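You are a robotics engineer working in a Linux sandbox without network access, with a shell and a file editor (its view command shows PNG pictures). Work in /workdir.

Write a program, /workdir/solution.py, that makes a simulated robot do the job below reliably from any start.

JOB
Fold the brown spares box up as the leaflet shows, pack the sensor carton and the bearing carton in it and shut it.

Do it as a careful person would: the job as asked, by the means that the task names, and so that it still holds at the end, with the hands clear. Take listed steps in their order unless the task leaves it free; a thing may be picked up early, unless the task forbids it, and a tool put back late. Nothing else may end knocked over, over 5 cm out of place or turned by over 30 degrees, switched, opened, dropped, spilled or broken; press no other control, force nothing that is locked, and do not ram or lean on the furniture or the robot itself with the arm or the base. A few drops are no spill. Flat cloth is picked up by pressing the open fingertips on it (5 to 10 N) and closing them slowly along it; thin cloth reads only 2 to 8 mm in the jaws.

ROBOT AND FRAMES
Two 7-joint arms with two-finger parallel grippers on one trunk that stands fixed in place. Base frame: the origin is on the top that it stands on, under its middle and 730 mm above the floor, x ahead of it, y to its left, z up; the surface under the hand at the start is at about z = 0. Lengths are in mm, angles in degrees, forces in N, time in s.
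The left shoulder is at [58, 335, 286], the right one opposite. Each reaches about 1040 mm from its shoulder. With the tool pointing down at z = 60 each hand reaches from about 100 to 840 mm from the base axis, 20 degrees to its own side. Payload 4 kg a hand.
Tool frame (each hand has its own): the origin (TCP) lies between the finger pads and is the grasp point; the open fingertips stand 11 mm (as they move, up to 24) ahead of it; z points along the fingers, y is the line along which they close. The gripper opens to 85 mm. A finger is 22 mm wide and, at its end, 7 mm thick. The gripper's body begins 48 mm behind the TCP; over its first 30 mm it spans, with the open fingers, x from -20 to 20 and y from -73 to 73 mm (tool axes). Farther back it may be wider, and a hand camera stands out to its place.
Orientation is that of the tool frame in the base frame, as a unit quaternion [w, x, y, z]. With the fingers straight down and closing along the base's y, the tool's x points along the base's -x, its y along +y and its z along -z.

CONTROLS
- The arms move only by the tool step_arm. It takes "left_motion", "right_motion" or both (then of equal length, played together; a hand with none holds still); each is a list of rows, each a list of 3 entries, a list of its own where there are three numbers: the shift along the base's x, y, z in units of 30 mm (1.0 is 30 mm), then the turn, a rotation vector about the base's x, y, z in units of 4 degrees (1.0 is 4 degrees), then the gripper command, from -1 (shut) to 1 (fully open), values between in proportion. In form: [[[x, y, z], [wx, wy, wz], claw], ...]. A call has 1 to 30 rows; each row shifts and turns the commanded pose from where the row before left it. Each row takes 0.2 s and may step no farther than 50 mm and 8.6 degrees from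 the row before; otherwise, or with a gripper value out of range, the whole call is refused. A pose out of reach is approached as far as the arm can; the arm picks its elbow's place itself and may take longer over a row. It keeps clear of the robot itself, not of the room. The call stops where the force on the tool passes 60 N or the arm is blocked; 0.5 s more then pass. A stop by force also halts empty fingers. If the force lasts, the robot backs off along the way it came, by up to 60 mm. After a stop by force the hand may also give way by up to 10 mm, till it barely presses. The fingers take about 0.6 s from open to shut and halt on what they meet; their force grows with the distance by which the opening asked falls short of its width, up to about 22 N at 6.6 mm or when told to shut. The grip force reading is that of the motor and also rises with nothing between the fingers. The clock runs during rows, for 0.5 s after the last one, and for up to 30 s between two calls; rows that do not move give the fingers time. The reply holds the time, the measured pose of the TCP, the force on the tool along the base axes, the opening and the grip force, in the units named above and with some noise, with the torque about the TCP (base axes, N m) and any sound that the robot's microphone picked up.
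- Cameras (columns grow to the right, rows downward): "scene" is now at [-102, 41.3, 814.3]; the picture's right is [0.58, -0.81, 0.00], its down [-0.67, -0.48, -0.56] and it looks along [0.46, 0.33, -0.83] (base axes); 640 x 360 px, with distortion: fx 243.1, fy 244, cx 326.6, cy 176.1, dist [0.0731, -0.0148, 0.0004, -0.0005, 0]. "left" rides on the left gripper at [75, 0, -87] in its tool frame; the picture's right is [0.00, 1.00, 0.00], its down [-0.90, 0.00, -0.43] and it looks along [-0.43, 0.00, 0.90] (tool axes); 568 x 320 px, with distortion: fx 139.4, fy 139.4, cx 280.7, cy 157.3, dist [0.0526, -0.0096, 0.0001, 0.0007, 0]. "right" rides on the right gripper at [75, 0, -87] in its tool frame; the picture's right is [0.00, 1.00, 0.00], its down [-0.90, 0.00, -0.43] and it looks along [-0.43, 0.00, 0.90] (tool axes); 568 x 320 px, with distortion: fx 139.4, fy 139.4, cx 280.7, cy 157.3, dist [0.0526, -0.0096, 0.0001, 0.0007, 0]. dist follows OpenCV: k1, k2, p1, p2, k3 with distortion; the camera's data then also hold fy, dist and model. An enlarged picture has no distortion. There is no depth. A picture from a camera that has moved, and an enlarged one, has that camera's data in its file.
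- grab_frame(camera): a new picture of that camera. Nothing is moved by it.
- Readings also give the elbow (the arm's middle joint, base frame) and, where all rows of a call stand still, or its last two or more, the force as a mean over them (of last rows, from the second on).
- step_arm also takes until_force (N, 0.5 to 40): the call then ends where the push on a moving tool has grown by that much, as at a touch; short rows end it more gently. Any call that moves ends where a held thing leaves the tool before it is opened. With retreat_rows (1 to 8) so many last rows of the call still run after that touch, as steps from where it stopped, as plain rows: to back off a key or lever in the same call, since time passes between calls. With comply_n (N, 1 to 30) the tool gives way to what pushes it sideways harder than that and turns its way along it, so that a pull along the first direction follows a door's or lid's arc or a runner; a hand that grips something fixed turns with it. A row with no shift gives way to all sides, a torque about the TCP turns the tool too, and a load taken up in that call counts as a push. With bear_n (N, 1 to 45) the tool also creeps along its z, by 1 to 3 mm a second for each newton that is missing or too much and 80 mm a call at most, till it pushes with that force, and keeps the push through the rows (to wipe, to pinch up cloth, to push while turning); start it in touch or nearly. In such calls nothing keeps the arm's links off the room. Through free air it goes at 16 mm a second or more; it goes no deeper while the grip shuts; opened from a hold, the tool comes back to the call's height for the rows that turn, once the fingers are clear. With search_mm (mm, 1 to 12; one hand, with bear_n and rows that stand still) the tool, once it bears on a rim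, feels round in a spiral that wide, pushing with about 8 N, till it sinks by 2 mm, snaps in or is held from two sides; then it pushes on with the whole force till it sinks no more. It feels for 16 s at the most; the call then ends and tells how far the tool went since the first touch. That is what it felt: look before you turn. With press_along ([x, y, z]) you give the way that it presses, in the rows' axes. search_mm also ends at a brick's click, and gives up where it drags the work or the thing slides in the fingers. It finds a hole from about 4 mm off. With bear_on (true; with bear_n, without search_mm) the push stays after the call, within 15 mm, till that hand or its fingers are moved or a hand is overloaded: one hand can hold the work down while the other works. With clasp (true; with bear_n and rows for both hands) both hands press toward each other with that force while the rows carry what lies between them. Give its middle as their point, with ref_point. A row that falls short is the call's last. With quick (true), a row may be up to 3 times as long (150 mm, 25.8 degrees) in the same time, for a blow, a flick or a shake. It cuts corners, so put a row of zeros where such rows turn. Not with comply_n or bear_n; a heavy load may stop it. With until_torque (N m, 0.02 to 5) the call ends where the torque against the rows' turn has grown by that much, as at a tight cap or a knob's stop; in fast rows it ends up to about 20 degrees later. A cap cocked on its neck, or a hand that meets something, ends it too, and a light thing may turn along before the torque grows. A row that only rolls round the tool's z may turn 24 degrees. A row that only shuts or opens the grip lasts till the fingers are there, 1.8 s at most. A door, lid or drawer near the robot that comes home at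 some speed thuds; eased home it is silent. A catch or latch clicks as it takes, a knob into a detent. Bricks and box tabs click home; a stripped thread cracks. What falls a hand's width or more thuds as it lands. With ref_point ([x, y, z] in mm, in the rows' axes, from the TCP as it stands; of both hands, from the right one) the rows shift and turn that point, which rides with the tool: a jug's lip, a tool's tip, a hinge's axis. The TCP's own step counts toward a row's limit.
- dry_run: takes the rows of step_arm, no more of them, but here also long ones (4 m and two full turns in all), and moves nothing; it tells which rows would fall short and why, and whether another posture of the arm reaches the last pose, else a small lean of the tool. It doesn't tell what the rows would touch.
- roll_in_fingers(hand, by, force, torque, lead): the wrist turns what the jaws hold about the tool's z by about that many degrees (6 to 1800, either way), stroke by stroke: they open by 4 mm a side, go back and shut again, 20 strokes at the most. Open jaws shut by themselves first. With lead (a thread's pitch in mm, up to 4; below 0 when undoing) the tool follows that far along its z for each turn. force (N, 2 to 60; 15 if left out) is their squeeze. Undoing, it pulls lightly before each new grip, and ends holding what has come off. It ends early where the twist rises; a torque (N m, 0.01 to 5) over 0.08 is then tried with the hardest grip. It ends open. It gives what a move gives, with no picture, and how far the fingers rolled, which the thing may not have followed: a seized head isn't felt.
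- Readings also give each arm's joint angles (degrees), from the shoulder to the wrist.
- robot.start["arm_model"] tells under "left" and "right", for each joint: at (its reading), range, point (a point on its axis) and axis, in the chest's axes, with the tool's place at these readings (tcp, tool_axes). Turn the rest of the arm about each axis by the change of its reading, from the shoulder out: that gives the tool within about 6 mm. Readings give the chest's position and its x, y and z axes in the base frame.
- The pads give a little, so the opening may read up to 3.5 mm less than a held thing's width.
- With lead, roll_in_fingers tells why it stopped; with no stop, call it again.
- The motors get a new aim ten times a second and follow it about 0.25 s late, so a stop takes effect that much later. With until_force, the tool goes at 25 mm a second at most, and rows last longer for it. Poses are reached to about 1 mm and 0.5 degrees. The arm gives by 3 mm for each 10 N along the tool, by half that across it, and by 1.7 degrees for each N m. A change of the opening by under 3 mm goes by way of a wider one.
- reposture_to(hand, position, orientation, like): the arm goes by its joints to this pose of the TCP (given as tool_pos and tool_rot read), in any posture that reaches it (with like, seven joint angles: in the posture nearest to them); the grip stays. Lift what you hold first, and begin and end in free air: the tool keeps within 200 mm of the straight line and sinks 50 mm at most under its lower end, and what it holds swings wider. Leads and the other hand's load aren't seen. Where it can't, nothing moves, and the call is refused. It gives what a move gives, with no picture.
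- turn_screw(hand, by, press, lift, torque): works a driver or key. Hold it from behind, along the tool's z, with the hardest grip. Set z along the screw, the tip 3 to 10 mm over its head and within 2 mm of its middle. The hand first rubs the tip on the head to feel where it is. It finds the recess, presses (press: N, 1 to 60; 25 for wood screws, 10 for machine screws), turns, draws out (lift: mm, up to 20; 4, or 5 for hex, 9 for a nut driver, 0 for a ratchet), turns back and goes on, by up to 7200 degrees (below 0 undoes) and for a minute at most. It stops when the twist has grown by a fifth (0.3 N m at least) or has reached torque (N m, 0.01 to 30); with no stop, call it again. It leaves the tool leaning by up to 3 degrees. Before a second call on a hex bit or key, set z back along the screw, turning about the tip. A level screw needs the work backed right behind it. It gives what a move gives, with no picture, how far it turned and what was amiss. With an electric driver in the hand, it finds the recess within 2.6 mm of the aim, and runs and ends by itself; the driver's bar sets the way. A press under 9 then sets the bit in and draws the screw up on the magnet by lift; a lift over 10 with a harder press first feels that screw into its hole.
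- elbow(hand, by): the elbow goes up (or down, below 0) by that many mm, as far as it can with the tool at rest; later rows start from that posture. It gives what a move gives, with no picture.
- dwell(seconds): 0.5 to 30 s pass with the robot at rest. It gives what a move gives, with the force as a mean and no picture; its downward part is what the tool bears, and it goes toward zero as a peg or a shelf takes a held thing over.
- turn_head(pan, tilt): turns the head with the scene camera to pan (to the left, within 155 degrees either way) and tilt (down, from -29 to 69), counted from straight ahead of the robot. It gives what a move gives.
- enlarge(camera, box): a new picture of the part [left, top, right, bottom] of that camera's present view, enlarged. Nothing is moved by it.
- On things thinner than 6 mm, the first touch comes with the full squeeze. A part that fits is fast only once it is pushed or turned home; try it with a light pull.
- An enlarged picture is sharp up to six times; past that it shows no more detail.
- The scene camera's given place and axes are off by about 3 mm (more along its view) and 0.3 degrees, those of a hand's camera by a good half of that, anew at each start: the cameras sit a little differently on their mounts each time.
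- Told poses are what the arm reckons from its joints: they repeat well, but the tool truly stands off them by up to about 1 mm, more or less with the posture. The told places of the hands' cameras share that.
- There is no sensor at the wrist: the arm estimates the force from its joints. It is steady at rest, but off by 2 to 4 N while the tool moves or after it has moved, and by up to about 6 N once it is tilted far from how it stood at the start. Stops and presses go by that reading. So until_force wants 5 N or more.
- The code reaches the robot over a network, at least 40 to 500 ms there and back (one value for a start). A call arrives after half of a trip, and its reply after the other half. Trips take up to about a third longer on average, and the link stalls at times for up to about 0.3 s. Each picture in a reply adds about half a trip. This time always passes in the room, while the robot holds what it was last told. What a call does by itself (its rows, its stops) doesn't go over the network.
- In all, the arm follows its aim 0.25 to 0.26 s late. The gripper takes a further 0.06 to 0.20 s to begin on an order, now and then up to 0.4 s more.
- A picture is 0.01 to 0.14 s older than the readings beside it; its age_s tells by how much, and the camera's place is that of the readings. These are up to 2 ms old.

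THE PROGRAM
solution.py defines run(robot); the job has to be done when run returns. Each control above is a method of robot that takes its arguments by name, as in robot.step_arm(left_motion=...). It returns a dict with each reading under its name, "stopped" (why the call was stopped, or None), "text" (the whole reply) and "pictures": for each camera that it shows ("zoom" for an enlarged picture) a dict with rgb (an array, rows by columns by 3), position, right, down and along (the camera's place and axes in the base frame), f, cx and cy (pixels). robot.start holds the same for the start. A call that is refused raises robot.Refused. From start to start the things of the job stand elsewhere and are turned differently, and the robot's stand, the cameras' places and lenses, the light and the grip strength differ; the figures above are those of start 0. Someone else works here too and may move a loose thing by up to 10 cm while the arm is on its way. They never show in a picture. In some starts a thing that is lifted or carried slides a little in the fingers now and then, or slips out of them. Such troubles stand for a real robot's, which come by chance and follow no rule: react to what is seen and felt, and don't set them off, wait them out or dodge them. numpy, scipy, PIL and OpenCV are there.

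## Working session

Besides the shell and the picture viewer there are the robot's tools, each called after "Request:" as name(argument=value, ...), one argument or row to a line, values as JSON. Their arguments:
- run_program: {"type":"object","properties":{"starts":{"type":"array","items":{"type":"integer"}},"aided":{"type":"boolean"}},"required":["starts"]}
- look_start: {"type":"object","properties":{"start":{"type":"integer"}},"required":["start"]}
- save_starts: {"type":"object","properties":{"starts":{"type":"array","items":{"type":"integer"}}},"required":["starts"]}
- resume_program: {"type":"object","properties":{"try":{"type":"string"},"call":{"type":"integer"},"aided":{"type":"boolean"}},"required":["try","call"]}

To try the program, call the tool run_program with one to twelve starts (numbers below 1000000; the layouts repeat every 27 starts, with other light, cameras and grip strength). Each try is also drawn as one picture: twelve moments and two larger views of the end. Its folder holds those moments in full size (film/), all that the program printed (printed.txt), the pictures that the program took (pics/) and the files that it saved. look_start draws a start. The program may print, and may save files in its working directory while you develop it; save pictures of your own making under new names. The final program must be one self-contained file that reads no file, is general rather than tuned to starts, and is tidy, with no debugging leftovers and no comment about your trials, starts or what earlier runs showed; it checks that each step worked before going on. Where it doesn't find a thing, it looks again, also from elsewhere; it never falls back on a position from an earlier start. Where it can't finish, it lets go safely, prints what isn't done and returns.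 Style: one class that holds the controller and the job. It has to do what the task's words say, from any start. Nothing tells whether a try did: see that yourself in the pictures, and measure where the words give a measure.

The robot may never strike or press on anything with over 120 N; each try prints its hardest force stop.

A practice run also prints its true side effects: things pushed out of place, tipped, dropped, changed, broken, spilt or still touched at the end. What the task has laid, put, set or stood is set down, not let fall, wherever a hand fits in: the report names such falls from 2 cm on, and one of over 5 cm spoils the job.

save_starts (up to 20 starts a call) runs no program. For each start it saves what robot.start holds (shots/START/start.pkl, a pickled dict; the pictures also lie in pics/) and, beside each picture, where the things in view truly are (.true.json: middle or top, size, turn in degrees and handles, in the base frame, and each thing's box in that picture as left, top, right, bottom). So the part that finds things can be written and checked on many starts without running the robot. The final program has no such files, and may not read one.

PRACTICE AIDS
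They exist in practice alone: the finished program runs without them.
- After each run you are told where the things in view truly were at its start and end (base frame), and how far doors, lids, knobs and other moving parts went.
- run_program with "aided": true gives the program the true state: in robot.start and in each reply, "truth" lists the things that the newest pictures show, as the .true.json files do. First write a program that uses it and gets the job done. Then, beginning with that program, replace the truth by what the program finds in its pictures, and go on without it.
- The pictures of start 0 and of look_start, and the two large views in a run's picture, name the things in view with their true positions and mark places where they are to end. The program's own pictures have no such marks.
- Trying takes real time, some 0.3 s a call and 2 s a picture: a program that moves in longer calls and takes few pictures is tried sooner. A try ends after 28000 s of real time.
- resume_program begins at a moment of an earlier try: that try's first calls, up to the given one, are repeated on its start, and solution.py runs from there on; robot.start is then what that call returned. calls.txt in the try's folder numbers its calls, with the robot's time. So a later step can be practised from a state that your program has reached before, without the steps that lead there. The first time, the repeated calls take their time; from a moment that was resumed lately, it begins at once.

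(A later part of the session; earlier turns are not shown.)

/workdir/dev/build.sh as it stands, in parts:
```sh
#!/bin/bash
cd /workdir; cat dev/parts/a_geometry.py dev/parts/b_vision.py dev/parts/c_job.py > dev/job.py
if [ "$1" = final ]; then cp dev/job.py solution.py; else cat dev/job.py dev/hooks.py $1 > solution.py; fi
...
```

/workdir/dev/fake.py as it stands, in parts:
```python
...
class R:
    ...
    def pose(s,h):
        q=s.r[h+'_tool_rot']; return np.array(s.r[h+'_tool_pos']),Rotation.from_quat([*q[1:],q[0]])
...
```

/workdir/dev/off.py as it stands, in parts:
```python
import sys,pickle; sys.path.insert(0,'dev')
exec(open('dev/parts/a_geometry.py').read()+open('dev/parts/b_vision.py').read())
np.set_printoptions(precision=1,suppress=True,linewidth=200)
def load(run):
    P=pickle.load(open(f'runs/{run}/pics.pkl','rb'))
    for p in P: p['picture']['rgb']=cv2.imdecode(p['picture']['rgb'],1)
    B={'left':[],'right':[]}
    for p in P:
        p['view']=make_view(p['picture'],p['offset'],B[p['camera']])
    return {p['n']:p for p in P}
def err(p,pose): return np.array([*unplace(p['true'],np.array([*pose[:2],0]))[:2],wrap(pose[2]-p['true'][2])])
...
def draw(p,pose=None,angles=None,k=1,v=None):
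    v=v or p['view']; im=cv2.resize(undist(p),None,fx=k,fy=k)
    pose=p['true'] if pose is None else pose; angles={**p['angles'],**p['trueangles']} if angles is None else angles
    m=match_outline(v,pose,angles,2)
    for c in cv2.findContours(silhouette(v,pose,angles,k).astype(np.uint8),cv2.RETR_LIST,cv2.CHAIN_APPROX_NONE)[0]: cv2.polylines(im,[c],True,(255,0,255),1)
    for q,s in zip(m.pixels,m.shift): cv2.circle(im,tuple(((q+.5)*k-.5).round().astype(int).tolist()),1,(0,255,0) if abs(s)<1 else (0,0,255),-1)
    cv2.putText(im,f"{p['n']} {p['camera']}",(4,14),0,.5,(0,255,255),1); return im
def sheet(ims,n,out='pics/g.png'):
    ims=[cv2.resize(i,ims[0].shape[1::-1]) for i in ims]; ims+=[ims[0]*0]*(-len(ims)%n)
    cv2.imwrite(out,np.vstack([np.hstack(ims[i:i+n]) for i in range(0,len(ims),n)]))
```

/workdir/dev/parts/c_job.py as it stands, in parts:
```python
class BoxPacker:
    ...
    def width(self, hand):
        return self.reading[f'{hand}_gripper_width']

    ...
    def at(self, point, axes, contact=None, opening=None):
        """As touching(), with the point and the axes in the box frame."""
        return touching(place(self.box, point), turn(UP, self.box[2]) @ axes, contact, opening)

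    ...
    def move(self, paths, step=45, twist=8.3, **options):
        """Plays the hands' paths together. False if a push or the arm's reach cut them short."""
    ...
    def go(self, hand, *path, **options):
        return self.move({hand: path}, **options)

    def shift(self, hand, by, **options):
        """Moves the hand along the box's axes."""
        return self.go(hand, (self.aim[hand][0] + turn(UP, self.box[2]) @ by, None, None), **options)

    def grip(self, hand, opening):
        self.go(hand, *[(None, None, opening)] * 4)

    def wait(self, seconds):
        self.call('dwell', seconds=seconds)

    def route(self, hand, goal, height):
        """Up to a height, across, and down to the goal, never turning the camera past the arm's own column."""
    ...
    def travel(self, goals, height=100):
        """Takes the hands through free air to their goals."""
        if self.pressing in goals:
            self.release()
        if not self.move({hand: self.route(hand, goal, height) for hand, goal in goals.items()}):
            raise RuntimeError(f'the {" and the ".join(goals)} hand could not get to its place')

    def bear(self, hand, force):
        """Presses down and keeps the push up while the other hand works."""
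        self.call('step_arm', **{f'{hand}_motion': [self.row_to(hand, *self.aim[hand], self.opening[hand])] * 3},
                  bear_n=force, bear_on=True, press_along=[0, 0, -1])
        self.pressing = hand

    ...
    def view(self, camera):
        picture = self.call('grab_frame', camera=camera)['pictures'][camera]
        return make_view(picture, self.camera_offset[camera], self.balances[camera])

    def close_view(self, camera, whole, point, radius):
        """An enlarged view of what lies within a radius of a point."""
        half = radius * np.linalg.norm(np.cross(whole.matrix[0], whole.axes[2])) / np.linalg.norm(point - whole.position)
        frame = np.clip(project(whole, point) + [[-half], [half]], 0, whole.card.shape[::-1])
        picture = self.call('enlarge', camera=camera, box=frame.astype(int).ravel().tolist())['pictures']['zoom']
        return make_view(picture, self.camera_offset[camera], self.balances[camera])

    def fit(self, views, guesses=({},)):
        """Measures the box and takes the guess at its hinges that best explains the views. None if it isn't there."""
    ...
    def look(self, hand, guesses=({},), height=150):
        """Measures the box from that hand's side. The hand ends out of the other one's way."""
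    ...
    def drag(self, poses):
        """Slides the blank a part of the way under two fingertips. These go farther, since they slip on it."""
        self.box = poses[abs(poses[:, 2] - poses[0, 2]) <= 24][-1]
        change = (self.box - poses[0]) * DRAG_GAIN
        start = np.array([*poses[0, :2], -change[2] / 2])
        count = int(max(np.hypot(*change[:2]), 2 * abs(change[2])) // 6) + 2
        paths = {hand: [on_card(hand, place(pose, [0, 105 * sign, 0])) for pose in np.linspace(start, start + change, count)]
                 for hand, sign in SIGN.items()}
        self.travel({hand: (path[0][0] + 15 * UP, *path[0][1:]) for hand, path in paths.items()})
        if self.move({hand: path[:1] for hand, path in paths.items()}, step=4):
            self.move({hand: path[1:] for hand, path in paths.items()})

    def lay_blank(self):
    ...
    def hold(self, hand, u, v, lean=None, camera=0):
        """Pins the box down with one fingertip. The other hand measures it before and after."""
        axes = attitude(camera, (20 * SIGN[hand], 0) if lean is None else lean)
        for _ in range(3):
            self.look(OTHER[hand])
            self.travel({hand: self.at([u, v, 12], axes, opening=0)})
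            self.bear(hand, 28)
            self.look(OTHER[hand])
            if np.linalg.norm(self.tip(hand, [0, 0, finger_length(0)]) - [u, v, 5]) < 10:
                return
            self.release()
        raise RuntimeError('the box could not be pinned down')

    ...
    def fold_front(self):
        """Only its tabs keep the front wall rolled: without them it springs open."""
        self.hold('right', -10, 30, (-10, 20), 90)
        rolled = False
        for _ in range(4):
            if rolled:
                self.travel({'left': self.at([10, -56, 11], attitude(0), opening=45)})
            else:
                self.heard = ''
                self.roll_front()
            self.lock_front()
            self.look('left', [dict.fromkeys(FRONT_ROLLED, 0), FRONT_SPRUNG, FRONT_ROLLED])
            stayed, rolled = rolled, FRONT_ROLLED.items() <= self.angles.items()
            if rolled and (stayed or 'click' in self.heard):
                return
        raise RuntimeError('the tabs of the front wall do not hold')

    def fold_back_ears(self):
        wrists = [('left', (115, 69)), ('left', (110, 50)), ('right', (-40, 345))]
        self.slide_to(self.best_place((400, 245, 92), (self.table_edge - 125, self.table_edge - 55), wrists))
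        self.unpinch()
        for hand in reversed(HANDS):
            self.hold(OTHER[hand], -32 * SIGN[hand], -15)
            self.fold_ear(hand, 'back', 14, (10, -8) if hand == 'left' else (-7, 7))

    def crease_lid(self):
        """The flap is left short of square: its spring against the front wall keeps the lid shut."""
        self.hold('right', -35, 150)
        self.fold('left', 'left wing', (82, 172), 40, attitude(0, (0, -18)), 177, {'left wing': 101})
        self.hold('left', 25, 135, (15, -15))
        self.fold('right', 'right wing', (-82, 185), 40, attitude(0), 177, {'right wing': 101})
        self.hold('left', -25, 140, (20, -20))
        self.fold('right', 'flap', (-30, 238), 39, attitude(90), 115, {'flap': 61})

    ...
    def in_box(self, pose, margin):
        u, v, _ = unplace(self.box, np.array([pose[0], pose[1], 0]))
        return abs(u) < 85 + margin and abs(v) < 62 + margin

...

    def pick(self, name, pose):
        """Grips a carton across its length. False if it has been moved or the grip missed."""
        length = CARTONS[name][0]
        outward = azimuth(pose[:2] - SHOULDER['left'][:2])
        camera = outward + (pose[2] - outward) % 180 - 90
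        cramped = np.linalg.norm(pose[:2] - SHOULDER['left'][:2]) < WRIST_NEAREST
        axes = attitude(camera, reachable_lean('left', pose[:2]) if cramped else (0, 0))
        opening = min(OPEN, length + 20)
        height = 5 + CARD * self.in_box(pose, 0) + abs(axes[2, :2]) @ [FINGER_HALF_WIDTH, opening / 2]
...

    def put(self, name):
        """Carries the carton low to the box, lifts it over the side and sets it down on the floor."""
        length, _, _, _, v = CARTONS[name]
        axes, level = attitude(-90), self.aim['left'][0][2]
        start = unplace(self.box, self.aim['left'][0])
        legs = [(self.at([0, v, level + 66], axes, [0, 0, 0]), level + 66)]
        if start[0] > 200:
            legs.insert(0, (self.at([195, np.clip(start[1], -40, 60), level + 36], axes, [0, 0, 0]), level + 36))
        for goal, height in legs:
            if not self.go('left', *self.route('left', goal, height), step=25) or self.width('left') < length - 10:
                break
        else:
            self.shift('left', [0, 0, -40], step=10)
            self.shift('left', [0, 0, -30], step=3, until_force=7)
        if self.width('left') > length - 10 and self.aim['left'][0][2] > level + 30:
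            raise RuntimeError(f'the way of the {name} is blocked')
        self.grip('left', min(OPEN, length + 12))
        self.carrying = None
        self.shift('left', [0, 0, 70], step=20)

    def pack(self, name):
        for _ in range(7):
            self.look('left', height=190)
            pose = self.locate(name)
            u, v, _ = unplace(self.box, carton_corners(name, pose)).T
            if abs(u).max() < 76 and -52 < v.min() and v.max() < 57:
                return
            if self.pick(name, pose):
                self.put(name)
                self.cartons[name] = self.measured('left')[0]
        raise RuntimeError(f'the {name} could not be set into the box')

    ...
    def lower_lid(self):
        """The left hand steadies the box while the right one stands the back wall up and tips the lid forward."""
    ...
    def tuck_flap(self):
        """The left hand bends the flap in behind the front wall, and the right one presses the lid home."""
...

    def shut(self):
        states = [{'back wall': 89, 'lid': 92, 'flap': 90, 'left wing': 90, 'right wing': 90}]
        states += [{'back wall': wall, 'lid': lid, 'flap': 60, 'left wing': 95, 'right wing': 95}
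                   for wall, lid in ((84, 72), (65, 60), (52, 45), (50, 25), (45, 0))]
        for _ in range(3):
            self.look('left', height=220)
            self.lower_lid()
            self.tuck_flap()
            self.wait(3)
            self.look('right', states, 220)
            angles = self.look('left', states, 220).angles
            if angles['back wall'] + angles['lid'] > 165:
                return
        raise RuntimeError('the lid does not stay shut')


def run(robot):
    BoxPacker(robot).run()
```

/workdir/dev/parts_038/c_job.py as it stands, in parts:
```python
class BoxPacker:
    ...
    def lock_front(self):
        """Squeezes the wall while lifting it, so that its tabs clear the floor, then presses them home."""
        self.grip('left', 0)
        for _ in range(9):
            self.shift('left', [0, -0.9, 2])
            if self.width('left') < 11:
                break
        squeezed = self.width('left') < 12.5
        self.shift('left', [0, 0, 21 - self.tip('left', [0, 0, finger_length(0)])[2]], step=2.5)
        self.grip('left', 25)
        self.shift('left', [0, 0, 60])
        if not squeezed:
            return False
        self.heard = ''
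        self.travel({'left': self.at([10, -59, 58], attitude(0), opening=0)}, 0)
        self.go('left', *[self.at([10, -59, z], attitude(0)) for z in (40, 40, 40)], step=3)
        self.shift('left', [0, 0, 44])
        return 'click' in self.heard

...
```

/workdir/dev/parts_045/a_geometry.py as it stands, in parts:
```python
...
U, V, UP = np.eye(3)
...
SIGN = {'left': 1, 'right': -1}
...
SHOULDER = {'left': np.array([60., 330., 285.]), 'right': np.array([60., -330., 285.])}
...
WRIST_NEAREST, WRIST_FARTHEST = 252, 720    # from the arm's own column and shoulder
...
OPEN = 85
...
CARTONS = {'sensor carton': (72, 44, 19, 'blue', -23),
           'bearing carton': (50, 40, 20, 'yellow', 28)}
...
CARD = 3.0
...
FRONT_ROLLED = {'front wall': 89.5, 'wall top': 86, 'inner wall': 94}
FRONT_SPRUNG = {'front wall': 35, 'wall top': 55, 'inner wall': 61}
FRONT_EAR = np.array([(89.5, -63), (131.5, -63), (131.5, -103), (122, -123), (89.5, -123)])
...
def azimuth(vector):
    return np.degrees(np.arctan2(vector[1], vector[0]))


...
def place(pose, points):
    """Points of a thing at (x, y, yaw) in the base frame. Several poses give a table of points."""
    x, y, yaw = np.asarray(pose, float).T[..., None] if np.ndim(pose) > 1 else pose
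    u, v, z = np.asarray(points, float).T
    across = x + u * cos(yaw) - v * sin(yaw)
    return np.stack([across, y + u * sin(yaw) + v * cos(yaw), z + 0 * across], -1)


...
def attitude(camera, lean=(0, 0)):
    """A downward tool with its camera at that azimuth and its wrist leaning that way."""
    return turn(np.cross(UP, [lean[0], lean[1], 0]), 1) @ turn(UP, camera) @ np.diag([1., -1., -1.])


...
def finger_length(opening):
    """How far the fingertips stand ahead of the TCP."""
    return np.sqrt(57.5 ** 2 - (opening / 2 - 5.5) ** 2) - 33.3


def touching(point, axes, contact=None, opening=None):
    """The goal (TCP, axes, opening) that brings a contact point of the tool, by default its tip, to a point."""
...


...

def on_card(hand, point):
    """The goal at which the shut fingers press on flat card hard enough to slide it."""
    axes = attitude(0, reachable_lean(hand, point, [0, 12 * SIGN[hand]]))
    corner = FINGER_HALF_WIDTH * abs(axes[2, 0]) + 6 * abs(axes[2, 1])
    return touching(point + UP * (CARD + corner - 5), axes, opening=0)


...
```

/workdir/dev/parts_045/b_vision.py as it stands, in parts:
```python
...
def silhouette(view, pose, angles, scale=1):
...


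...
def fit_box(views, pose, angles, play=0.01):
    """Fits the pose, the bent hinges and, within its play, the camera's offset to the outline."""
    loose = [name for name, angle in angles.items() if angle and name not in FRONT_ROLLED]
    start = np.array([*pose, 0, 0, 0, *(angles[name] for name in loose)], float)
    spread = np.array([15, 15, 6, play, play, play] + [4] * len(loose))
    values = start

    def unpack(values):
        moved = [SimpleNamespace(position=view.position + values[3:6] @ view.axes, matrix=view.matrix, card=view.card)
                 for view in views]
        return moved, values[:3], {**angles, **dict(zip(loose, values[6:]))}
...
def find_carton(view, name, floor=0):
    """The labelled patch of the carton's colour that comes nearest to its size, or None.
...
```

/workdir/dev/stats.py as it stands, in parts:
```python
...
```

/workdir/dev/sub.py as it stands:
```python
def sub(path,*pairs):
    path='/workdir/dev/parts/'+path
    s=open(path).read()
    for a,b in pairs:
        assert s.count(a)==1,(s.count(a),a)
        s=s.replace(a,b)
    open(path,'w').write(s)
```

```bash
cd /workdir && echo ==37; grep -A70 "raise_back_wall" runs/046_start37/log.txt | sed 's/ | .*//' | cut -c1-240 | tail -42; echo; grep -c "" runs/046_start*/log.txt | tr '\n' ' '; grep -h "moved" runs/046_start*/log.txt | grep -v "'drag'\|slide_to" | cut -c1-150 | grep -v "spares box"
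```

```text
==37
 258  438s slide_to . -> None l:F[ 1.8 -0.9 -0.3] w9.6 r:F[0.6 0.5 0.9] w0.0
 265  456s lift_lid -> None l:F[-0.2  0.3 -0.9] w9.6 r:F[-1.3 -0.2 -1.3] w30.0
 267  459s    fit right err [-1.8 -0.2 -0.4] share 0.94 {'BW': 15}
 274  489s    fit right err [-2.3  0.2 -0.1] share 0.94 {'BW': 53}
 276  493s raise_back_wall -> None l:F[ 1.2 -0.2 -0.5] w29.7 r:F[-0.6  1.2  0.4] w0.0
 278  495s    fit left err [-3.   1.8 -1.2] share 0.91 
 281  498s    carton sensor carton err [-0.9 -3.1] 0.3 true [341.0, 461.0, 10.0] 0 in box [206.7 -10.8  10. ]
 287  506s pick sensor carton . -> True l:F[-0.6  0.   0.2] w70.8 r:F[ 0.2  1.1 -0.5] w0.0
 291  516s    >> ["stopped in row 10 (left hand): the force on the tool changed by as much as was asked; the commanded pose now lies on the row's line, as far along as the tool got"]
 293  519s put sensor carton -> None l:F[-0.1  1.3  0.3] w84.9 r:F[0.1 0.2 0.8] w0.0
 295  522s    fit left err [-3.2  1.7 -1.1] share 0.87 
 298  526s    carton sensor carton err [-1.3 -2.2] -0.2 true [409.0, 262.0, 13.0] 0 in box [ -3.1 -24.6  13. ]
 300  531s    fit left err [-3.3  1.6 -1.1] share 0.89 
 303  533s    carton bearing carton err [-0.6 -1.9] 0.5 true [217.0, 521.0, 10.0] 0 in box [297.   93.2  10. ]
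 310  543s    moved bearing carton [216.0, 520.0, 10.0] [249.0, 520.0, 10.0] ['run', 'pack']
 312  546s pick bearing carton . -> False l:F[ 0.2 -1.4 -1.4] w70.5 r:F[0.4 0.4 0.4] w0.0
 314  551s    fit left err [-3.4  1.3 -1.1] share 0.89 
 320  554s    carton bearing carton err [-0.3 -2.8] -0.4 true [249.0, 520.0, 10.0] 0 in box [287.7  62.6  10. ]
 321  558s    moved bearing carton [249.0, 520.0, 10.0] [221.0, 485.0, 10.0] ['run', 'pack']
 323  558s pick bearing carton . -> False l:F[ 0.6  0.3 -0.1] w70.5 r:F[-0.1  1.3 -1.2] w0.0
 324  563s    moved bearing carton [210.0, 470.0, 10.0] [192.0, 447.0, 10.0] ['run', 'pack']
 325  563s    fit left err [-3.4  1.5 -1. ] share 0.90 
 331  567s    carton bearing carton err [ 0.4 -2.3] -1.0 true [192.0, 447.0, 10.0] 0 in box [232.  136.7  10. ]
 338  578s    moved bearing carton [185.0, 439.0, 11.0] [171.0, 423.0, 10.0] ['run', 'pack']
 339  579s pick bearing carton . -> False l:F[ 0.8  0.1 -1. ] w70.8 r:F[0.6 1.5 0. ] w0.0
 341  584s    fit left err [-3.5  1.3 -1.2] share 0.90 
 347  588s    carton bearing carton err [ 0.8 -1.7] 0.3 true [171.0, 423.0, 10.0] 0 in box [214.3 163.2  10. ]
 353  596s    moved bearing carton [171.0, 423.0, 10.0] [156.0, 408.0, 10.0] ['run', 'pack']
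 355  600s pick bearing carton . -> False l:F[ 1.2  0.2 -2. ] w69.9 r:F[0.  1.2 0. ] w0.0
 357  605s    fit left err [-3.3  1.4 -1.1] share 0.90 
 363  609s    carton bearing carton err [ 1.2 -1.7] -0.1 true [156.0, 408.0, 10.0] 0 in box [203.8 181.6  10. ]
 369  618s    moved bearing carton [156.0, 408.0, 10.0] [138.0, 389.0, 10.0] ['run', 'pack']
 371  621s pick bearing carton . -> False l:F[ 1.4  0.6 -0.1] w69.9 r:F[0.4 0.2 0.1] w0.0
 373  626s    fit left err [-3.   1.5 -1.1] share 0.91 
 379  631s    carton bearing carton err [-0.6 -3.6] -0.9 true [140.0, 392.0, 10.0] 0 in box [192.5 201.2  10. ]
 385  639s    moved bearing carton [140.0, 392.0, 10.0] [125.0, 374.0, 10.0] ['run', 'pack']
 387  642s pick bearing carton . -> False l:F[ 2.4  1.1 -0.9] w69.9 r:F[-0.1  0.5 -1.1] w0.0
 389  647s    fit left err [-3.3  2.  -1.3] share 0.93 
 395  651s    carton bearing carton err [-1.7 -3.4] -0.1 true [125.0, 374.0, 10.0] 0 in box [179.  220.4  10. ]
 396  654s    >> ["left hand out of reach, approached as far as the arm can: row 9 (row 9: the arm would meet the robot's body; short by 9.0 mm and 8.0 degrees)"]
 398  658s    >> ["left hand out of reach, approached as far as the arm can: row 5 (row 5: the arm would meet the robot's body; short by 19.0 mm and 0.0 degrees)"]
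 399  660s offsets {'left': array([1.4, 0.2, 1. ]), 'right': array([-2.2,  1.1, -0.3])}

runs/046_start27/log.txt:128 runs/046_start28/log.txt:118 runs/046_start29/log.txt:126 runs/046_start30/log.txt:89 runs/046_start33/log.txt:120 runs/046_start34/log.txt:150 runs/046_start35/log.txt:134 runs/046_start36/log.txt:118 runs/046_start37/log.txt:145 runs/046_start39/log.txt:128 runs/046_start40/log.txt:121 runs/046_start41/log.txt:123  263  542s    moved sensor carton [424.0, 523.0, 9.0] [366.0, 533.0, 10.0] ['run', 'pack']
 288  534s    moved bearing carton [198.0, 515.0, 10.0] [253.0, 515.0, 10.0] ['run', 'pack']
 310  543s    moved bearing carton [216.0, 520.0, 10.0] [249.0, 520.0, 10.0] ['run', 'pack']
 321  558s    moved bearing carton [249.0, 520.0, 10.0] [221.0, 485.0, 10.0] ['run', 'pack']
 324  563s    moved bearing carton [210.0, 470.0, 10.0] [192.0, 447.0, 10.0] ['run', 'pack']
 338  578s    moved bearing carton [185.0, 439.0, 11.0] [171.0, 423.0, 10.0] ['run', 'pack']
 353  596s    moved bearing carton [171.0, 423.0, 10.0] [156.0, 408.0, 10.0] ['run', 'pack']
 369  618s    moved bearing carton [156.0, 408.0, 10.0] [138.0, 389.0, 10.0] ['run', 'pack']
 385  639s    moved bearing carton [140.0, 392.0, 10.0] [125.0, 374.0, 10.0] ['run', 'pack']
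 308  626s    moved bearing carton [225.0, 502.0, 10.0] [263.0, 502.0, 10.0] ['run', 'pack']
 295  620s    moved bearing carton [229.0, 515.0, 10.0] [253.0, 515.0, 10.0] ['run', 'pack']
```

```bash
cd /workdir && cat > /tmp/s.py <<'E'
exec(open('/workdir/dev/off.py').read())
P=load('046_start27'); ims=[]
for n in (344,346):
    p=P[n]; ims+=[draw(p,k=1), cv2.cvtColor((np.nan_to_num(p['view'].card)*255).astype(np.uint8),cv2.COLOR_GRAY2BGR)]
sheet(ims,2)
E
python3 /tmp/s.py
```

```text
(no output)
```

View /workdir/pics/g.png

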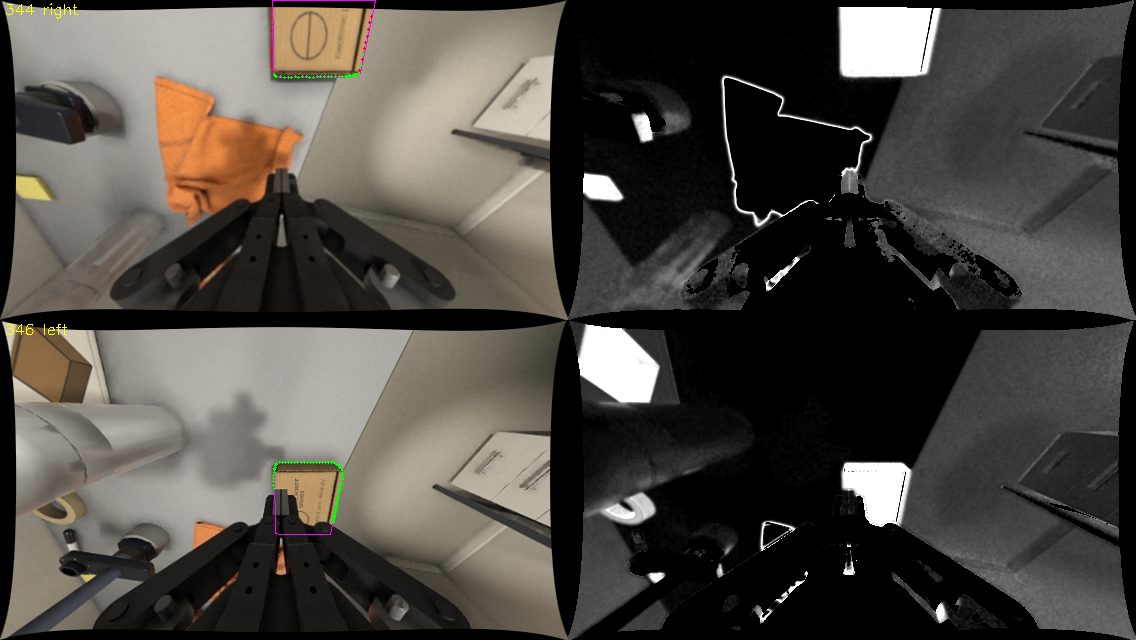

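```bash
cd /workdir && grep "moved brown" runs/046_start*/log.txt | grep -v "lay_blank\|fold_back_ears\|raise_back" | cut -c1-170 | head; echo; grep "moved brown" runs/046_start*/log.txt | grep -c .; echo; grep -H ">>" runs/046_start*/log.txt | sed 's/.*>> //' | sed 's/[0-9.]\+/N/g' | cut -c1-130 | sort | uniq -c | sort -rn | head; echo; grep -H "FAILED" runs/046_start*/log.txt | cut -c1-70; python3 dev/stats.py runs/046_start* | cut -c1-150; grep -h "bite" runs/046_start*/log.txt | grep -c None;  grep -c "lock_front" runs/046_start*/log.txt | cut -d: -f2 | tr '\n' ' '; grep -c "^.\{11\}sweep" runs/046_start*/log.txt | cut -d: -f2 | tr '\n' ' '; grep -c "^.\{11\}hold" runs/046_start*/log.txt | cut -d: -f2 | tr '\n' ' '
```

```text
53

     27 ['stopped in row N (left hand): the held thing left the tool; the commanded pose is now the measured one']
     21 ["stopped in row N (left hand): the force on the tool changed by as much as was asked; the commanded pose now lies on the row's li
     12 ['heard: click, click']
      2 ['right hand out of reach, approached as far as the arm can: row N (row N: the arm would meet the other arm; short by N mm and N d
      2 ["left hand out of reach, approached as far as the arm can: row N (row N: the arm would meet the robot's body; short by N mm and N

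runs/046_start37/log.txt:  10   20s    fit right FAILED  |  @[287.8 24
runs/046_start40/log.txt: 331  591s    fit right FAILED  | FW=89 WT=88
runs/046_start40/log.txt: 331  591s    fit right FAILED  | FW=89 WT=88
lay_blank right            n= 56 mean [-0.3 -0.  -0. ] sd [1.2 1.2 0.2] max [2.4 2.5 0.4] share 0.88 min 0.72
lay_blank left             n= 12 mean [-0.6 -0.6  0.1] sd [1.2 1.3 0.2] max [2.4 2.3 0.4] share 0.80 min 0.70
fold_sides left            n= 36 mean [-0.7 -0.4  0. ] sd [1.3 1.3 0.2] max [3.2 2.3 0.4] share 0.80 min 0.69
fold_sides right           n= 36 mean [-0.5 -0.3 -0.1] sd [0.7 0.9 0.1] max [1.7 1.7 0.4] share 0.91 min 0.84
fold_front_ears right      n= 12 mean [-0.7 -0.5 -0.2] sd [0.7 0.9 0.1] max [1.7 1.8 0.4] share 0.92 min 0.79
fold_front_ears left       n= 36 mean [-1.  -0.4 -0. ] sd [1.4 1.2 0.2] max [3.2 2.2 0.5] share 0.82 min 0.73
fold_front left            n= 38 mean [-0.9  0.  -0. ] sd [1.3 1.5 0.2] max [3.7 3.9 0.6] share 0.83 min 0.55
fold_back_ears right       n= 60 mean [-0.3 -0.  -0. ] sd [0.8 0.7 0.2] max [1.9 1.4 0.5] share 0.97 min 0.85
fold_back_ears left        n= 48 mean [-1.3 -0.3 -0.1] sd [1.4 1.1 0.2] max [3.9 2.3 0.4] share 0.97 min 0.87
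crease_lid left            n= 36 mean [-1.2 -0.5 -0. ] sd [1.3 1.1 0.2] max [3.4 2.3 0.4] share 0.99 min 0.97
crease_lid right           n= 71 mean [-0.3 -0.2 -0.1] sd [0.7 0.7 0.2] max [1.9 1.6 0.5] share 0.97 min 0.90
raise_back_wall right      n= 44 mean [-0.4  0.4 -0. ] sd [0.8 0.8 0.3] max [2.3 1.9 1. ] share 0.94 min 0.83
raise_back_wall left       n= 11 mean [-1.3 -0.5 -0.1] sd [1.5 1.2 0.2] max [3.7 2.  0.3] share 0.99 min 0.98
pack left                  n= 53 mean [-1.4  0.1 -0.8] sd [1.5 1.2 0.2] max [3.5 2.1 1.3] share 0.94 min 0.86
shut left                  n= 24 mean [-1.1 -0.4 -0.2] sd [1.3 1.1 0.4] max [3.8 2.3 1. ] share 0.87 min 0.57
shut right                 n= 24 mean [-0.3  1.4  0.2] sd [0.8 1.3 0.3] max [1.6 5.7 0.8] share 0.86 min 0.65
0
1 1 2 1 1 2 1 1 1 1 1 1 5 5 5 5 5 5 5 5 5 5 5 5 9 9 9 9 9 9 9 9 9 9 9 9 
```

```bash
cd /workdir && for s in 29 35; do echo == $s; grep -A14 "roll_front" runs/046_start$s/log.txt | grep -v "held thing" | sed 's/LS=.*@/@/' | cut -c1-170 | head -12; done; grep -h "lock_front" runs/046_start*/log.txt | sed 's/.*| //' | cut -c1-22 | tr '\n' ';'; grep -B1 -h "lock_front" runs/046_start*/log.txt | grep -v "lock_front\|--" | cut -c1-60 | head -0; sed -n 1,12p runs/046_start37/log.txt | cut -c1-150
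```

```text
== 29
 114  207s roll_front -> None l:F[-0.1 -2.2  7.3] w48.3 r:F[-2.4 -7.  27.5] w0.0 | FW=81 WT=81 IW=11 @[357.8 268.2  87.3] t0
 133  240s lock_front -> None l:F[ 0.7 -0.5  2.7] w32.6 r:F[-1.6 -4.6 26.8] w0.0 | FW=58 WT=62 IW=17 @[358.4 269.   87.1] t0
 135  243s    fit left err [ 0.3  2.9 -0.2] share 0.64 {'FW': 35, 'WT': 55, 'IW': 61} | FW=50 WT=55 IW=16 @[358.4 269.   87.1] t0
 152  268s roll_front -> None l:F[-0.9 -0.5  7.7] w22.1 r:F[-1.2 -4.8 28.4] w0.0 | FW=89 WT=92 IW=68 @[358.6 269.4  87. ] t0
 161  281s    >> ['heard: click, click']
 162  281s lock_front -> None l:F[0.9 0.6 1.2] w0.0 r:F[-0.4 -4.1 28.2] w0.0 | FW=89 WT=92 IW=87 @[359.  270.   87.3] t0
 164  283s    fit left err [ 0.5  2.9 -0.2] share 0.87 {'FW': 89.5, 'WT': 86, 'IW': 94} | FW=89 WT=92 IW=87 @[359.2 270.   87.3] t0
 164  283s best_place . . . -> [405. 265.  95.] l:F[ 0.  -0.8  1.2] w0.0 r:F[-0.1 -4.1 28.1] w0.0 | FW=89 WT=92 IW=87 @[359.2 270.   87.3] t0
 167  288s    fit right err [ 1.4  0.6 -0.2] share 0.94  | FW=89 WT=92 IW=87 @[358.8 269.6  87.2] t0
 169  289s    fit left err [ 0.5  2.3 -0.2] share 0.90  | FW=89 WT=92 IW=87 @[358.8 269.6  87.2] t0
 171  294s pinch -> True l:F[ 0.1 -1.3 -0.9] w9.6 r:F[0.2 1.7 0. ] w0.0 | FW=90 WT=92 IW=89 @[356.6 270.   87.1] t0
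 172  296s    moved brown spares box [357.0, 270.0, 2.0] [405.0, 264.0, 2.0] ['run', 'fold_back_ears']
== 35
 144  294s roll_front -> None l:F[-4.7  0.8  4.8] w17.7 r:F[-5.2 -5.2 27.3] w0.0 | FW=89 WT=79 IW=89 @[392.6 262.4  89.7] t0
 151  306s    >> ['heard: click, click']
 152  307s lock_front -> None l:F[ 0.3 -0.1  0. ] w0.0 r:F[-4.5 -4.7 26.8] w0.0 | FW=89 WT=91 IW=88 @[393.2 262.4  89.4] t0
 154  310s    fit left err [-2.1 -0.4  0.1] share 0.99 {'FW': 89.5, 'WT': 86, 'IW': 94} | FW=89 WT=91 IW=88 @[393.2 262.6  89.4] t0
 154  310s best_place . . . -> [400. 245.  92.] l:F[0.3 1.1 0.3] w0.0 r:F[-3.6 -4.1 26.3] w0.0 | FW=89 WT=91 IW=88 @[393.2 262.6  89.4] t0
 157  316s    fit right err [-0.8 -0.  -0.2] share 0.99  | FW=89 WT=91 IW=88 @[392.4 261.4  89.6] t0
 159  318s    fit left err [-2.1 -0.5 -0.2] share 1.00  | FW=89 WT=91 IW=88 @[392.4 261.4  89.6] t0
 161  323s pinch -> True l:F[ 0.6 -0.2 -0.8] w9.7 r:F[ 0.4 -0.3  1.8] w0.0 | FW=90 WT=91 IW=90 @[393.8 261.2  89.2] t0
 162  325s    moved brown spares box [394.0, 261.0, 2.0] [399.0, 247.0, 2.0] ['run', 'fold_back_ears']
 164  326s    fit right err [-0.7 -0.2 -0.1] share 0.99  | FW=90 WT=91 IW=90 @[399.  246.8  91.9] t0
 164  326s slide_to . -> None l:F[0.4 1.  0.4] w9.7 r:F[-1.2  1.2  1.8] w0.0 | FW=90 WT=91 IW=90 @[399.  246.8  91.9] t0
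 168  331s    fit right err [-1.1  0.3  0.2] share 0.99  | FW=89 WT=90 IW=89 @[400.2 247.4  92. ] t0
FW=89 WT=88 IW=91 LS=9;FW=89 WT=91 IW=88 LS=9;FW=58 WT=62 IW=17 LS=9;FW=89 WT=92 IW=87 LS=9;FW=89 WT=95 IW=84 LS=9;FW=89 WT=88 IW=91 LS=9;FW=52 WT=58 IW=36 LS=9;FW=89 WT=92 IW=87 LS=9;FW=89 WT=91 IW=88 LS=9;FW=89 WT=92 IW=87 LS=9;FW=89 WT=92 IW=87 LS=9;FW=89 WT=95 IW=84 LS=9;FW=89 WT=88 IW=91 LS=9;FW=89 WT=95 IW=84 LS=9;   3    5s    fit right err [-1.6 -1.7 -0.3] share 0.88  |  @[248.  263.6  62.6] t0
   4    5s    table edge 460.0 cartons err [array([-0.1, -1.1]), array([-0.7,  0. ])] shirt [[442.0, -377.0], [434.0, -37.0], [131.0, -4.0], [169.0, -
   4    5s best_place . . . -> [350 250  90] l:F[-0.9 -1.  -0.9] w0.0 r:F[0.  0.7 0.1] w0.0 |  @[248.  263.6  62.6] t0
   7   17s    moved brown spares box [248.0, 264.0, 2.0] [287.0, 250.0, 2.0] ['run', 'lay_blank']
   7   17s drag . -> None l:F[-3.3  3.4 15.7] w0.0 r:F[-3.2 -1.1  6.6] w0.0 |  @[287.2 250.2  74.1] t0
  10   20s    fit right FAILED  |  @[287.8 249.2  74.1] t0
  10   20s    fit right err [-1.9 -0.9 -0.3] share 0.90  |  @[287.8 249.2  74.1] t0
  11   20s    table edge 460.0 cartons err [array([-0.2, -1.3]), array([-1. , -0.1])] shirt [[442.0, -377.0], [434.0, -37.0], [131.0, -4.0], [169.0, -
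  11   20s best_place . . . -> [350 250  90] l:F[ 0.9 -0.2  0.2] w0.0 r:F[-0.7 -0.5  0.6] w0.0 |  @[287.8 249.2  74.1] t0
  14   30s    moved brown spares box [288.0, 249.0, 2.0] [317.0, 250.0, 2.0] ['run', 'lay_blank']
  14   30s drag . -> None l:F[-2.6  1.5 14.9] w0.0 r:F[-5.   0.7  6.8] w0.0 |  @[317.2 249.6  82.4] t0
  17   32s    fit right err [-2.1 -1.  -0.2] share 0.89  |  @[317.2 249.4  82.4] t0
```

```bash
cd /workdir && for s in 27 28 29 30 33 34 35 36 37 39 40 41; do echo -n "$s "; grep -B1 "hold right -10 30" runs/046_start$s/log.txt | head -1 | sed 's/.*err //; s/|.*@/@/' | tr '\n' ' '; grep -m1 -B3 "roll_front" runs/046_start$s/log.txt | grep -o "row [0-9]* \|^ *[0-9]* \|l:F[^r]*\|FW.*IW=[0-9]*" | tr '\n' ' '; echo; done | cut -c1-200; grep -A30 -m1 "hold right -10 30" runs/046_start34/log.txt | sed 's/LS=.*@/@/' | cut -c1-150 | head -12; tail -qn1 runs/046_start*/log.txt | cut -c20-
```

```text
27 [0.3 0.2 0.2] share 0.84  @[358.6 264.2  89. ] t0  106   111   111  l:F[ 0.6 -0.3  0.6] w0.0   125  l:F[-0.8  0.   5.6] w22.3  FW=89 WT=96 IW=64 
28 [-2.5 -1.  -0.1] share 0.71  @[358.4 260.6  85.6] t0  100   100  l:F[ 0.2 -0.4  0.5] w0.0   112  row 3   115  l:F[-3.2  1.6  2.2] w19.2  FW=89 WT=83 IW=83 
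29 [1.  2.2 0. ] share 0.86  @[359.  265.8  87.3] t0   95   100   100  l:F[-0.6 -0.8  0.6] w0.0   114  l:F[-0.1 -2.2  7.3] w48.3  FW=81 WT=81 IW=11 
30 [-1.8  0.   0.1] share 0.78  @[354.8 267.2  88.1] t0  119  row 3   120  row 1   121  row 1   124  l:F[-5.5  0.4  6.1] w20.3  FW=89 WT=86 IW=78 
33 [ 1.6 -1.3  0.3] share 0.81  @[350.8 265.8  89.2] t0  108   108  l:F[ 2.   0.6 -2.5] w0.0   120  row 3   123  l:F[-2.  -1.2  5.3] w15.9  FW=89 WT=76 IW=94 
34 [ 0.1 -2.1  0.1] share 0.81  @[361.6 265.6  90.3] t0  142   142  l:F[-0.6  0.2  0.1] w0.0   153  row 5   157  l:F[-16.8   0.1  27.3] w36.7  FW=89 WT=98 IW=60 
35 [-1.6 -1.5 -0.1] share 0.88  @[392.  259.2  90. ] t0  128  l:F[-1.   0.3  0.6] w0.0   140  row 3   142  row 1   144  l:F[-4.7  0.8  4.8] w17.7  FW=89 WT=79 IW=89 
36 [-0.6  0.4  0.3] share 0.81  @[353.2 263.2  90. ] t0  100   100  l:F[1.6 0.4 0.9] w0.0   112  row 3   115  l:F[-8.   0.3  5.6] w22.4  FW=89 WT=94 IW=66 
37 [-2.9  1.  -0. ] share 0.78  @[347.2 257.6  88.7] t0  121  l:F[-0.3  0.3 -0.4] w0.0   132  row 5   135  row 1   137  l:F[-2.8 -1.2  5.1] w21.3  FW=89 WT=89 IW=73 
39 [-0.9 -1.1 -0.1] share 0.84  @[353.4 256.6  89.7] t0  114   114  l:F[-1.  -0.5  0.1] w0.0   125  row 5   129  l:F[-0.2  1.6  4.8] w13.3  FW=90 WT=70 IW=104 
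40 [ 0.8 -2.3  0.1] share 0.85  @[351.6 254.6  89.7] t0  107   107  l:F[ 1.3 -0.7  0.1] w0.0   119  row 3   122  l:F[-4.1  1.4  6.6] w19.2  FW=89 WT=85 IW=80 
41 [-1.7 -0.5  0.1] share 0.84  @[351.6 257.4  89.7] t0  107   107  l:F[ 0.   0.1 -1.4] w0.0   118  row 5   122  l:F[-4.2 -0.2  8.7] w21.2  FW=89 WT=91 IW=71 
 142  284s hold right -10 30 . 90 -> None l:F[-0.6  0.2  0.1] w0.0 r:F[ -2.4 -10.   26.6] w0.0 | @[361.6 265.6  90.3] t0
 153  306s    >> ['stopped in row 5 (left hand): the held thing left the tool; the commanded pose is now the measured one']
 157  312s roll_front -> None l:F[-16.8   0.1  27.3] w36.7 r:F[-3.4 -6.6 27.2] w0.0 | FW=89 WT=98 IW=60 @[362.4 268.4  90.3] t0
 169  330s lock_front -> None l:F[-1.8 -0.1 -1.5] w25.3 r:F[ 0.3 -5.2 27.9] w0.0 | FW=52 WT=58 IW=36 @[364.6 269.4  89.7] t0
 171  332s    fit left err [-0.7  3.9 -0.2] share 0.55 {'FW': 35, 'WT': 55, 'IW': 61} | FW=52 WT=57 IW=36 @[364.6 269.4  89.7] t0
 182  354s    >> ['stopped in row 5 (left hand): the held thing left the tool; the commanded pose is now the measured one']
 184  357s    >> ['stopped in row 3 (left hand): the held thing left the tool; the commanded pose is now the measured one']
 186  359s    >> ['stopped in row 1 (left hand): the held thing left the tool; the commanded pose is now the measured one']
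 188  362s roll_front -> None l:F[ 1.6 -1.6  5.4] w20.9 r:F[-0.5 -6.2 29.1] w0.0 | FW=89 WT=90 IW=72 @[364.6 269.6  89.7] t0
 198  378s    >> ['heard: click, click']
 199  379s lock_front -> None l:F[-0.1 -0.6 -1.3] w0.0 r:F[-0.9 -2.9 27.3] w0.0 | FW=89 WT=92 IW=87 @[364.2 270.8  90. ] t0
 201  381s    fit left err [-0.7 -0.3 -0.2] share 0.93 {'FW': 89.5, 'WT': 86, 'IW': 94} | FW=89 WT=92 IW=87 @[364.2 270.8  90. ] t0
{'left': array([0.1, 1.1, 1.6]), 'right': array([-1. ,  2.3, -4.2])}
{'left': array([ 0.3,  0.4, -0.2]), 'right': array([ 0.4, -1.3, -0.3])}
{'left': array([ 0.7, -0.1,  1.6]), 'right': array([-0.7,  0.6,  2.4])}
{'left': array([-0.4,  0.2, -4.1]), 'right': array([-1.4,  1.4,  4.3])}
{'left': array([-1.9, -1. ,  1.5]), 'right': array([ 2.2,  1.9, -2.5])}
{'left': array([-0.3, -1.9, -2.4]), 'right': array([-1.7, -1.3, -0.6])}
{'left': array([-0.3, -1.4, -2. ]), 'right': array([-0.4, -0.6,  0.8])}
{'left': array([-1.5, -0.4, -2. ]), 'right': array([ 1.7,  0.9, -2.4])}
{'left': array([1.4, 0.2, 1. ]), 'right': array([-2.2,  1.1, -0.3])}
{'left': array([ 0.7, -2.4,  0.2]), 'right': array([-1.4,  0.5, -2.6])}
{'left': array([ 1.1, -0.2, -0.5]), 'right': array([-0.3,  1. ,  0.6])}
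{'left': array([1.4, 0.7, 1.7]), 'right': array([ 1.6, -0.5,  0.7])}
```

```bash
cd /workdir && python3 - <<'E'
exec(open('dev/sub.py').read())
sub('a_geometry.py',
("FRONT_SPRUNG = {'front wall': 35, 'wall top': 55, 'inner wall': 61}",
 "FRONT_LOOSE = [dict(zip(FRONT_ROLLED, angles)) for angles in ((0, 0, 0), (35, 55, 61), (51, 56, 36), (50, 55, 15))]"),
('''def on_card(hand, point):
    """The goal at which the shut fingers press on flat card hard enough to slide it."""
''','''def pressing_on(hand, point):
    """The goal at which the shut fingers press on a point of a thing hard enough to slide it."""
'''),
("point + UP * (CARD + corner - 5)","point + UP * (corner - 5)"))
sub('b_vision.py',("if angle and name not in FRONT_ROLLED]","if angle not in (0, FRONT_ROLLED.get(name))]"))
s=open('dev/parts/c_job.py').read()
a=s.index('    def pick(self, name, pose):'); b=s.index('    def put(self, name):')
sub('c_job.py',
('''        if not self.move({hand: self.route(hand, goal, height) for hand, goal in goals.items()}):
            raise RuntimeError(f'the {" and the ".join(goals)} hand could not get to its place')
''','''        for _ in range(3):
            if self.move({hand: self.route(hand, goal, height) for hand, goal in goals.items()}):
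                return
            if 'out of reach' not in self.reading['text'] or min(self.aim[hand][0][2] for hand in goals) < 70:
                break
            self.move({hand: [(self.aim[hand][0] + [30, 50 * SIGN[hand], 0], None, None)] for hand in goals})
        raise RuntimeError(f'the {" and the ".join(goals)} hand could not get to its place')
'''),
('"""Takes the hands through free air to their goals."""','"""Takes the hands through free air to their goals, stepping aside if the robot is in its own way."""'),
('''        paths = {hand: [on_card(hand, place(pose, [0, 105 * sign, 0])) for pose in np.linspace(start, start + change, count)]
                 for hand, sign in SIGN.items()}
        self.travel({hand: (path[0][0] + 15 * UP, *path[0][1:]) for hand, path in paths.items()})
        if self.move({hand: path[:1] for hand, path in paths.items()}, step=4):
            self.move({hand: path[1:] for hand, path in paths.items()})
''','''        self.stroke({hand: [place(pose, [0, 105 * sign, CARD]) for pose in np.linspace(start, start + change, count)]
                     for hand, sign in SIGN.items()})
'''),
('''    def bear(self, hand, force):''','''    def stroke(self, tracks):
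        """Presses the fingertips on the first point of their tracks and draws them along the rest."""
        paths = {hand: [pressing_on(hand, point) for point in track] for hand, track in tracks.items()}
        self.travel({hand: (path[0][0] + 15 * UP, *path[0][1:]) for hand, path in paths.items()})
        if self.move({hand: path[:1] for hand, path in paths.items()}, step=4):
            self.move({hand: path[1:] for hand, path in paths.items()})

    def bear(self, hand, force):'''),
("[dict.fromkeys(FRONT_ROLLED, 0), FRONT_SPRUNG, FRONT_ROLLED]","[*FRONT_LOOSE, FRONT_ROLLED]"),
("('right', (-40, 345))","('right', (-60, 345))"),
("(-30, 238), 39, attitude(90), 115","(-30, 238), 39, attitude(90, (-8, 0)), 115"),
(s[a:b],'''    def draw_out(self, name, pose):
        """Slides a carton that is too near the arm's column to be gripped forward, alongside the box."""
        aside = max(pose[1] - SHOULDER['left'][1], 120)
        end = SHOULDER['left'][:2] + [np.sqrt((WRIST_NEAREST + 35) ** 2 - aside ** 2), aside]
        count = int(np.linalg.norm(end - pose[:2]) // 6) + 2
        self.stroke({'left': [np.array([*point, CARTONS[name][2]]) for point in np.linspace(pose[:2], end, count)]})
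        self.cartons[name] = end

    def pick(self, name, pose):
        """Grips a carton across its length. False if it has been moved or the grip missed."""
        length = CARTONS[name][0]
        outward = azimuth(pose[:2] - SHOULDER['left'][:2])
        axes, opening = attitude(outward + (pose[2] - outward) % 180 - 90), min(OPEN, length + 20)
        height = 5 + CARD * self.in_box(pose, 0)

        def over(rise):
            return touching([*pose[:2], height + rise], axes, [0, 0, finger_length(length - 6)], opening)

        self.travel({'left': over(55)}, 110)
        again = find_carton(self.close_view('left', self.view('left'), np.array([*pose[:2], 20]), 120), name)
        if again and np.linalg.norm((again.pose - pose)[:2]) > 12:
            self.cartons[name] = again.pose
            return False
        self.go('left', over(25), step=15)
        if self.go('left', over(0), step=5, until_force=10):
            self.grip('left', 0)
            if abs(self.width('left') - length + 1.5) < 5:
                self.carrying = name
                return True
            self.grip('left', opening)
        self.shift('left', [0, 0, 60])
        return False

'''),
('''        for _ in range(7):
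            self.look('left', height=190)''','''        for _ in range(9):
            self.look('left', height=190)'''),
('''            if self.pick(name, pose):
                self.put(name)''','''            if np.linalg.norm(pose[:2] - SHOULDER['left'][:2]) < WRIST_NEAREST:
                self.draw_out(name, pose)
            elif self.pick(name, pose):
                self.put(name)'''),
)
s=open('dev/parts/c_job.py').read()
a=s.index('    def shut(self):'); b=s.index('def run(robot):')
sub('c_job.py',(s[a:b],'''    def is_shut(self):
        """Looks at the lid from the side, where its slope shows against the table."""
        states = [{'back wall': 88, 'lid': 92, 'flap': 90, 'left wing': 90, 'right wing': 90}]
        states += [{'back wall': wall, 'lid': lid, 'flap': 60, 'left wing': 95, 'right wing': 95}
                   for wall, lid in ((87, 80), (84, 70), (75, 62), (62, 55), (52, 45), (50, 25), (45, 0))]
        self.look('right', states, 250)
        self.travel({'left': self.at([170, 30, 160], attitude(-90), [0, 0, 0], 0)}, 160)
        result = self.fit([self.view('left')], states)
        return result and result.angles['back wall'] + result.angles['lid'] > 172

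    def shut(self):
        for _ in range(3):
            self.look('left', height=220)
            self.lower_lid()
            self.tuck_flap()
            self.wait(3)
            if self.is_shut():
                return
        raise RuntimeError('the lid does not stay shut')


'''))
E
cat > /tmp/s.py <<'E'
exec(open('/workdir/dev/off.py').read())
import glob
G=[*FRONT_LOOSE,FRONT_ROLLED]
for run in ['038_start0','046_start29','046_start34','046_start28','046_start37']:
    P=load(run)
    for n,p in P.items():
        if 'fold_front' in p['stack'] and 'hold' not in p['stack']:
            R=[fit_box([p['view']],p['box'],{**p['angles'],**g}) for g in G]
            sc=[np.nansum(silhouette(p['view'],r.pose,r.angles)*(p['view'].card-.5)) for r in R]; i=np.argmax(sc)
            print(run,n,[round(p['trueangles'][k]) for k in FRONT_ROLLED],i,np.round(np.array(sc)-max(sc)),[round(r.share,2) for r in R],err(p,R[i].pose))
E
python3 /tmp/s.py 2>&1 | sed 's/np.float64//g'
```

```text
038_start0 136 [51, 55, 61] 3 [-303.   -1.   -6.    0. -396.] [(0.64), (0.88), (0.89), (0.92), (0.71)] [-0.9  2.5 -0.4]
038_start0 147 [25, 83, 89] 3 [-245.   -1.   -7.    0. -442.] [(0.67), (0.88), (0.85), (0.87), (0.72)] [-0.6  1.7 -0.1]
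038_start0 158 [26, 82, 90] 1 [-252.    0.  -12.   -5. -453.] [(0.66), (0.88), (0.86), (0.88), (0.72)] [-0.7  2.4 -0.3]
046_start29 135 [50, 55, 16] 2 [-319.   -1.    0.   -2.  -67.] [(0.62), (0.81), (0.82), (0.82), (0.75)] [ 0.7  2.3 -0.1]
046_start29 164 [89, 92, 87] 4 [-619. -301. -243. -257.    0.] [(0.65), (0.63), (0.68), (0.7), (0.87)] [ 0.5  2.9 -0.2]
046_start34 171 [52, 57, 36] 2 [-327.   -5.    0.   -0. -347.] [(0.68), (0.91), (0.92), (0.92), (0.76)] [-0.3 -1.7  0. ]
046_start34 201 [89, 92, 87] 4 [-584. -290. -237. -259.    0.] [(0.66), (0.63), (0.65), (0.67), (0.93)] [-0.7 -0.3 -0.2]
046_start28 125 [89, 91, 88] 4 [-662. -326. -271. -293.    0.] [(0.63), (0.61), (0.63), (0.65), (0.89)] [-3.1 -0.1 -0.3]
046_start37 149 [89, 92, 87] 4 [-741. -403. -337. -347.    0.] [(0.62), (0.6), (0.62), (0.59), (0.76)] [-3.7  1.8 -0.6]
```

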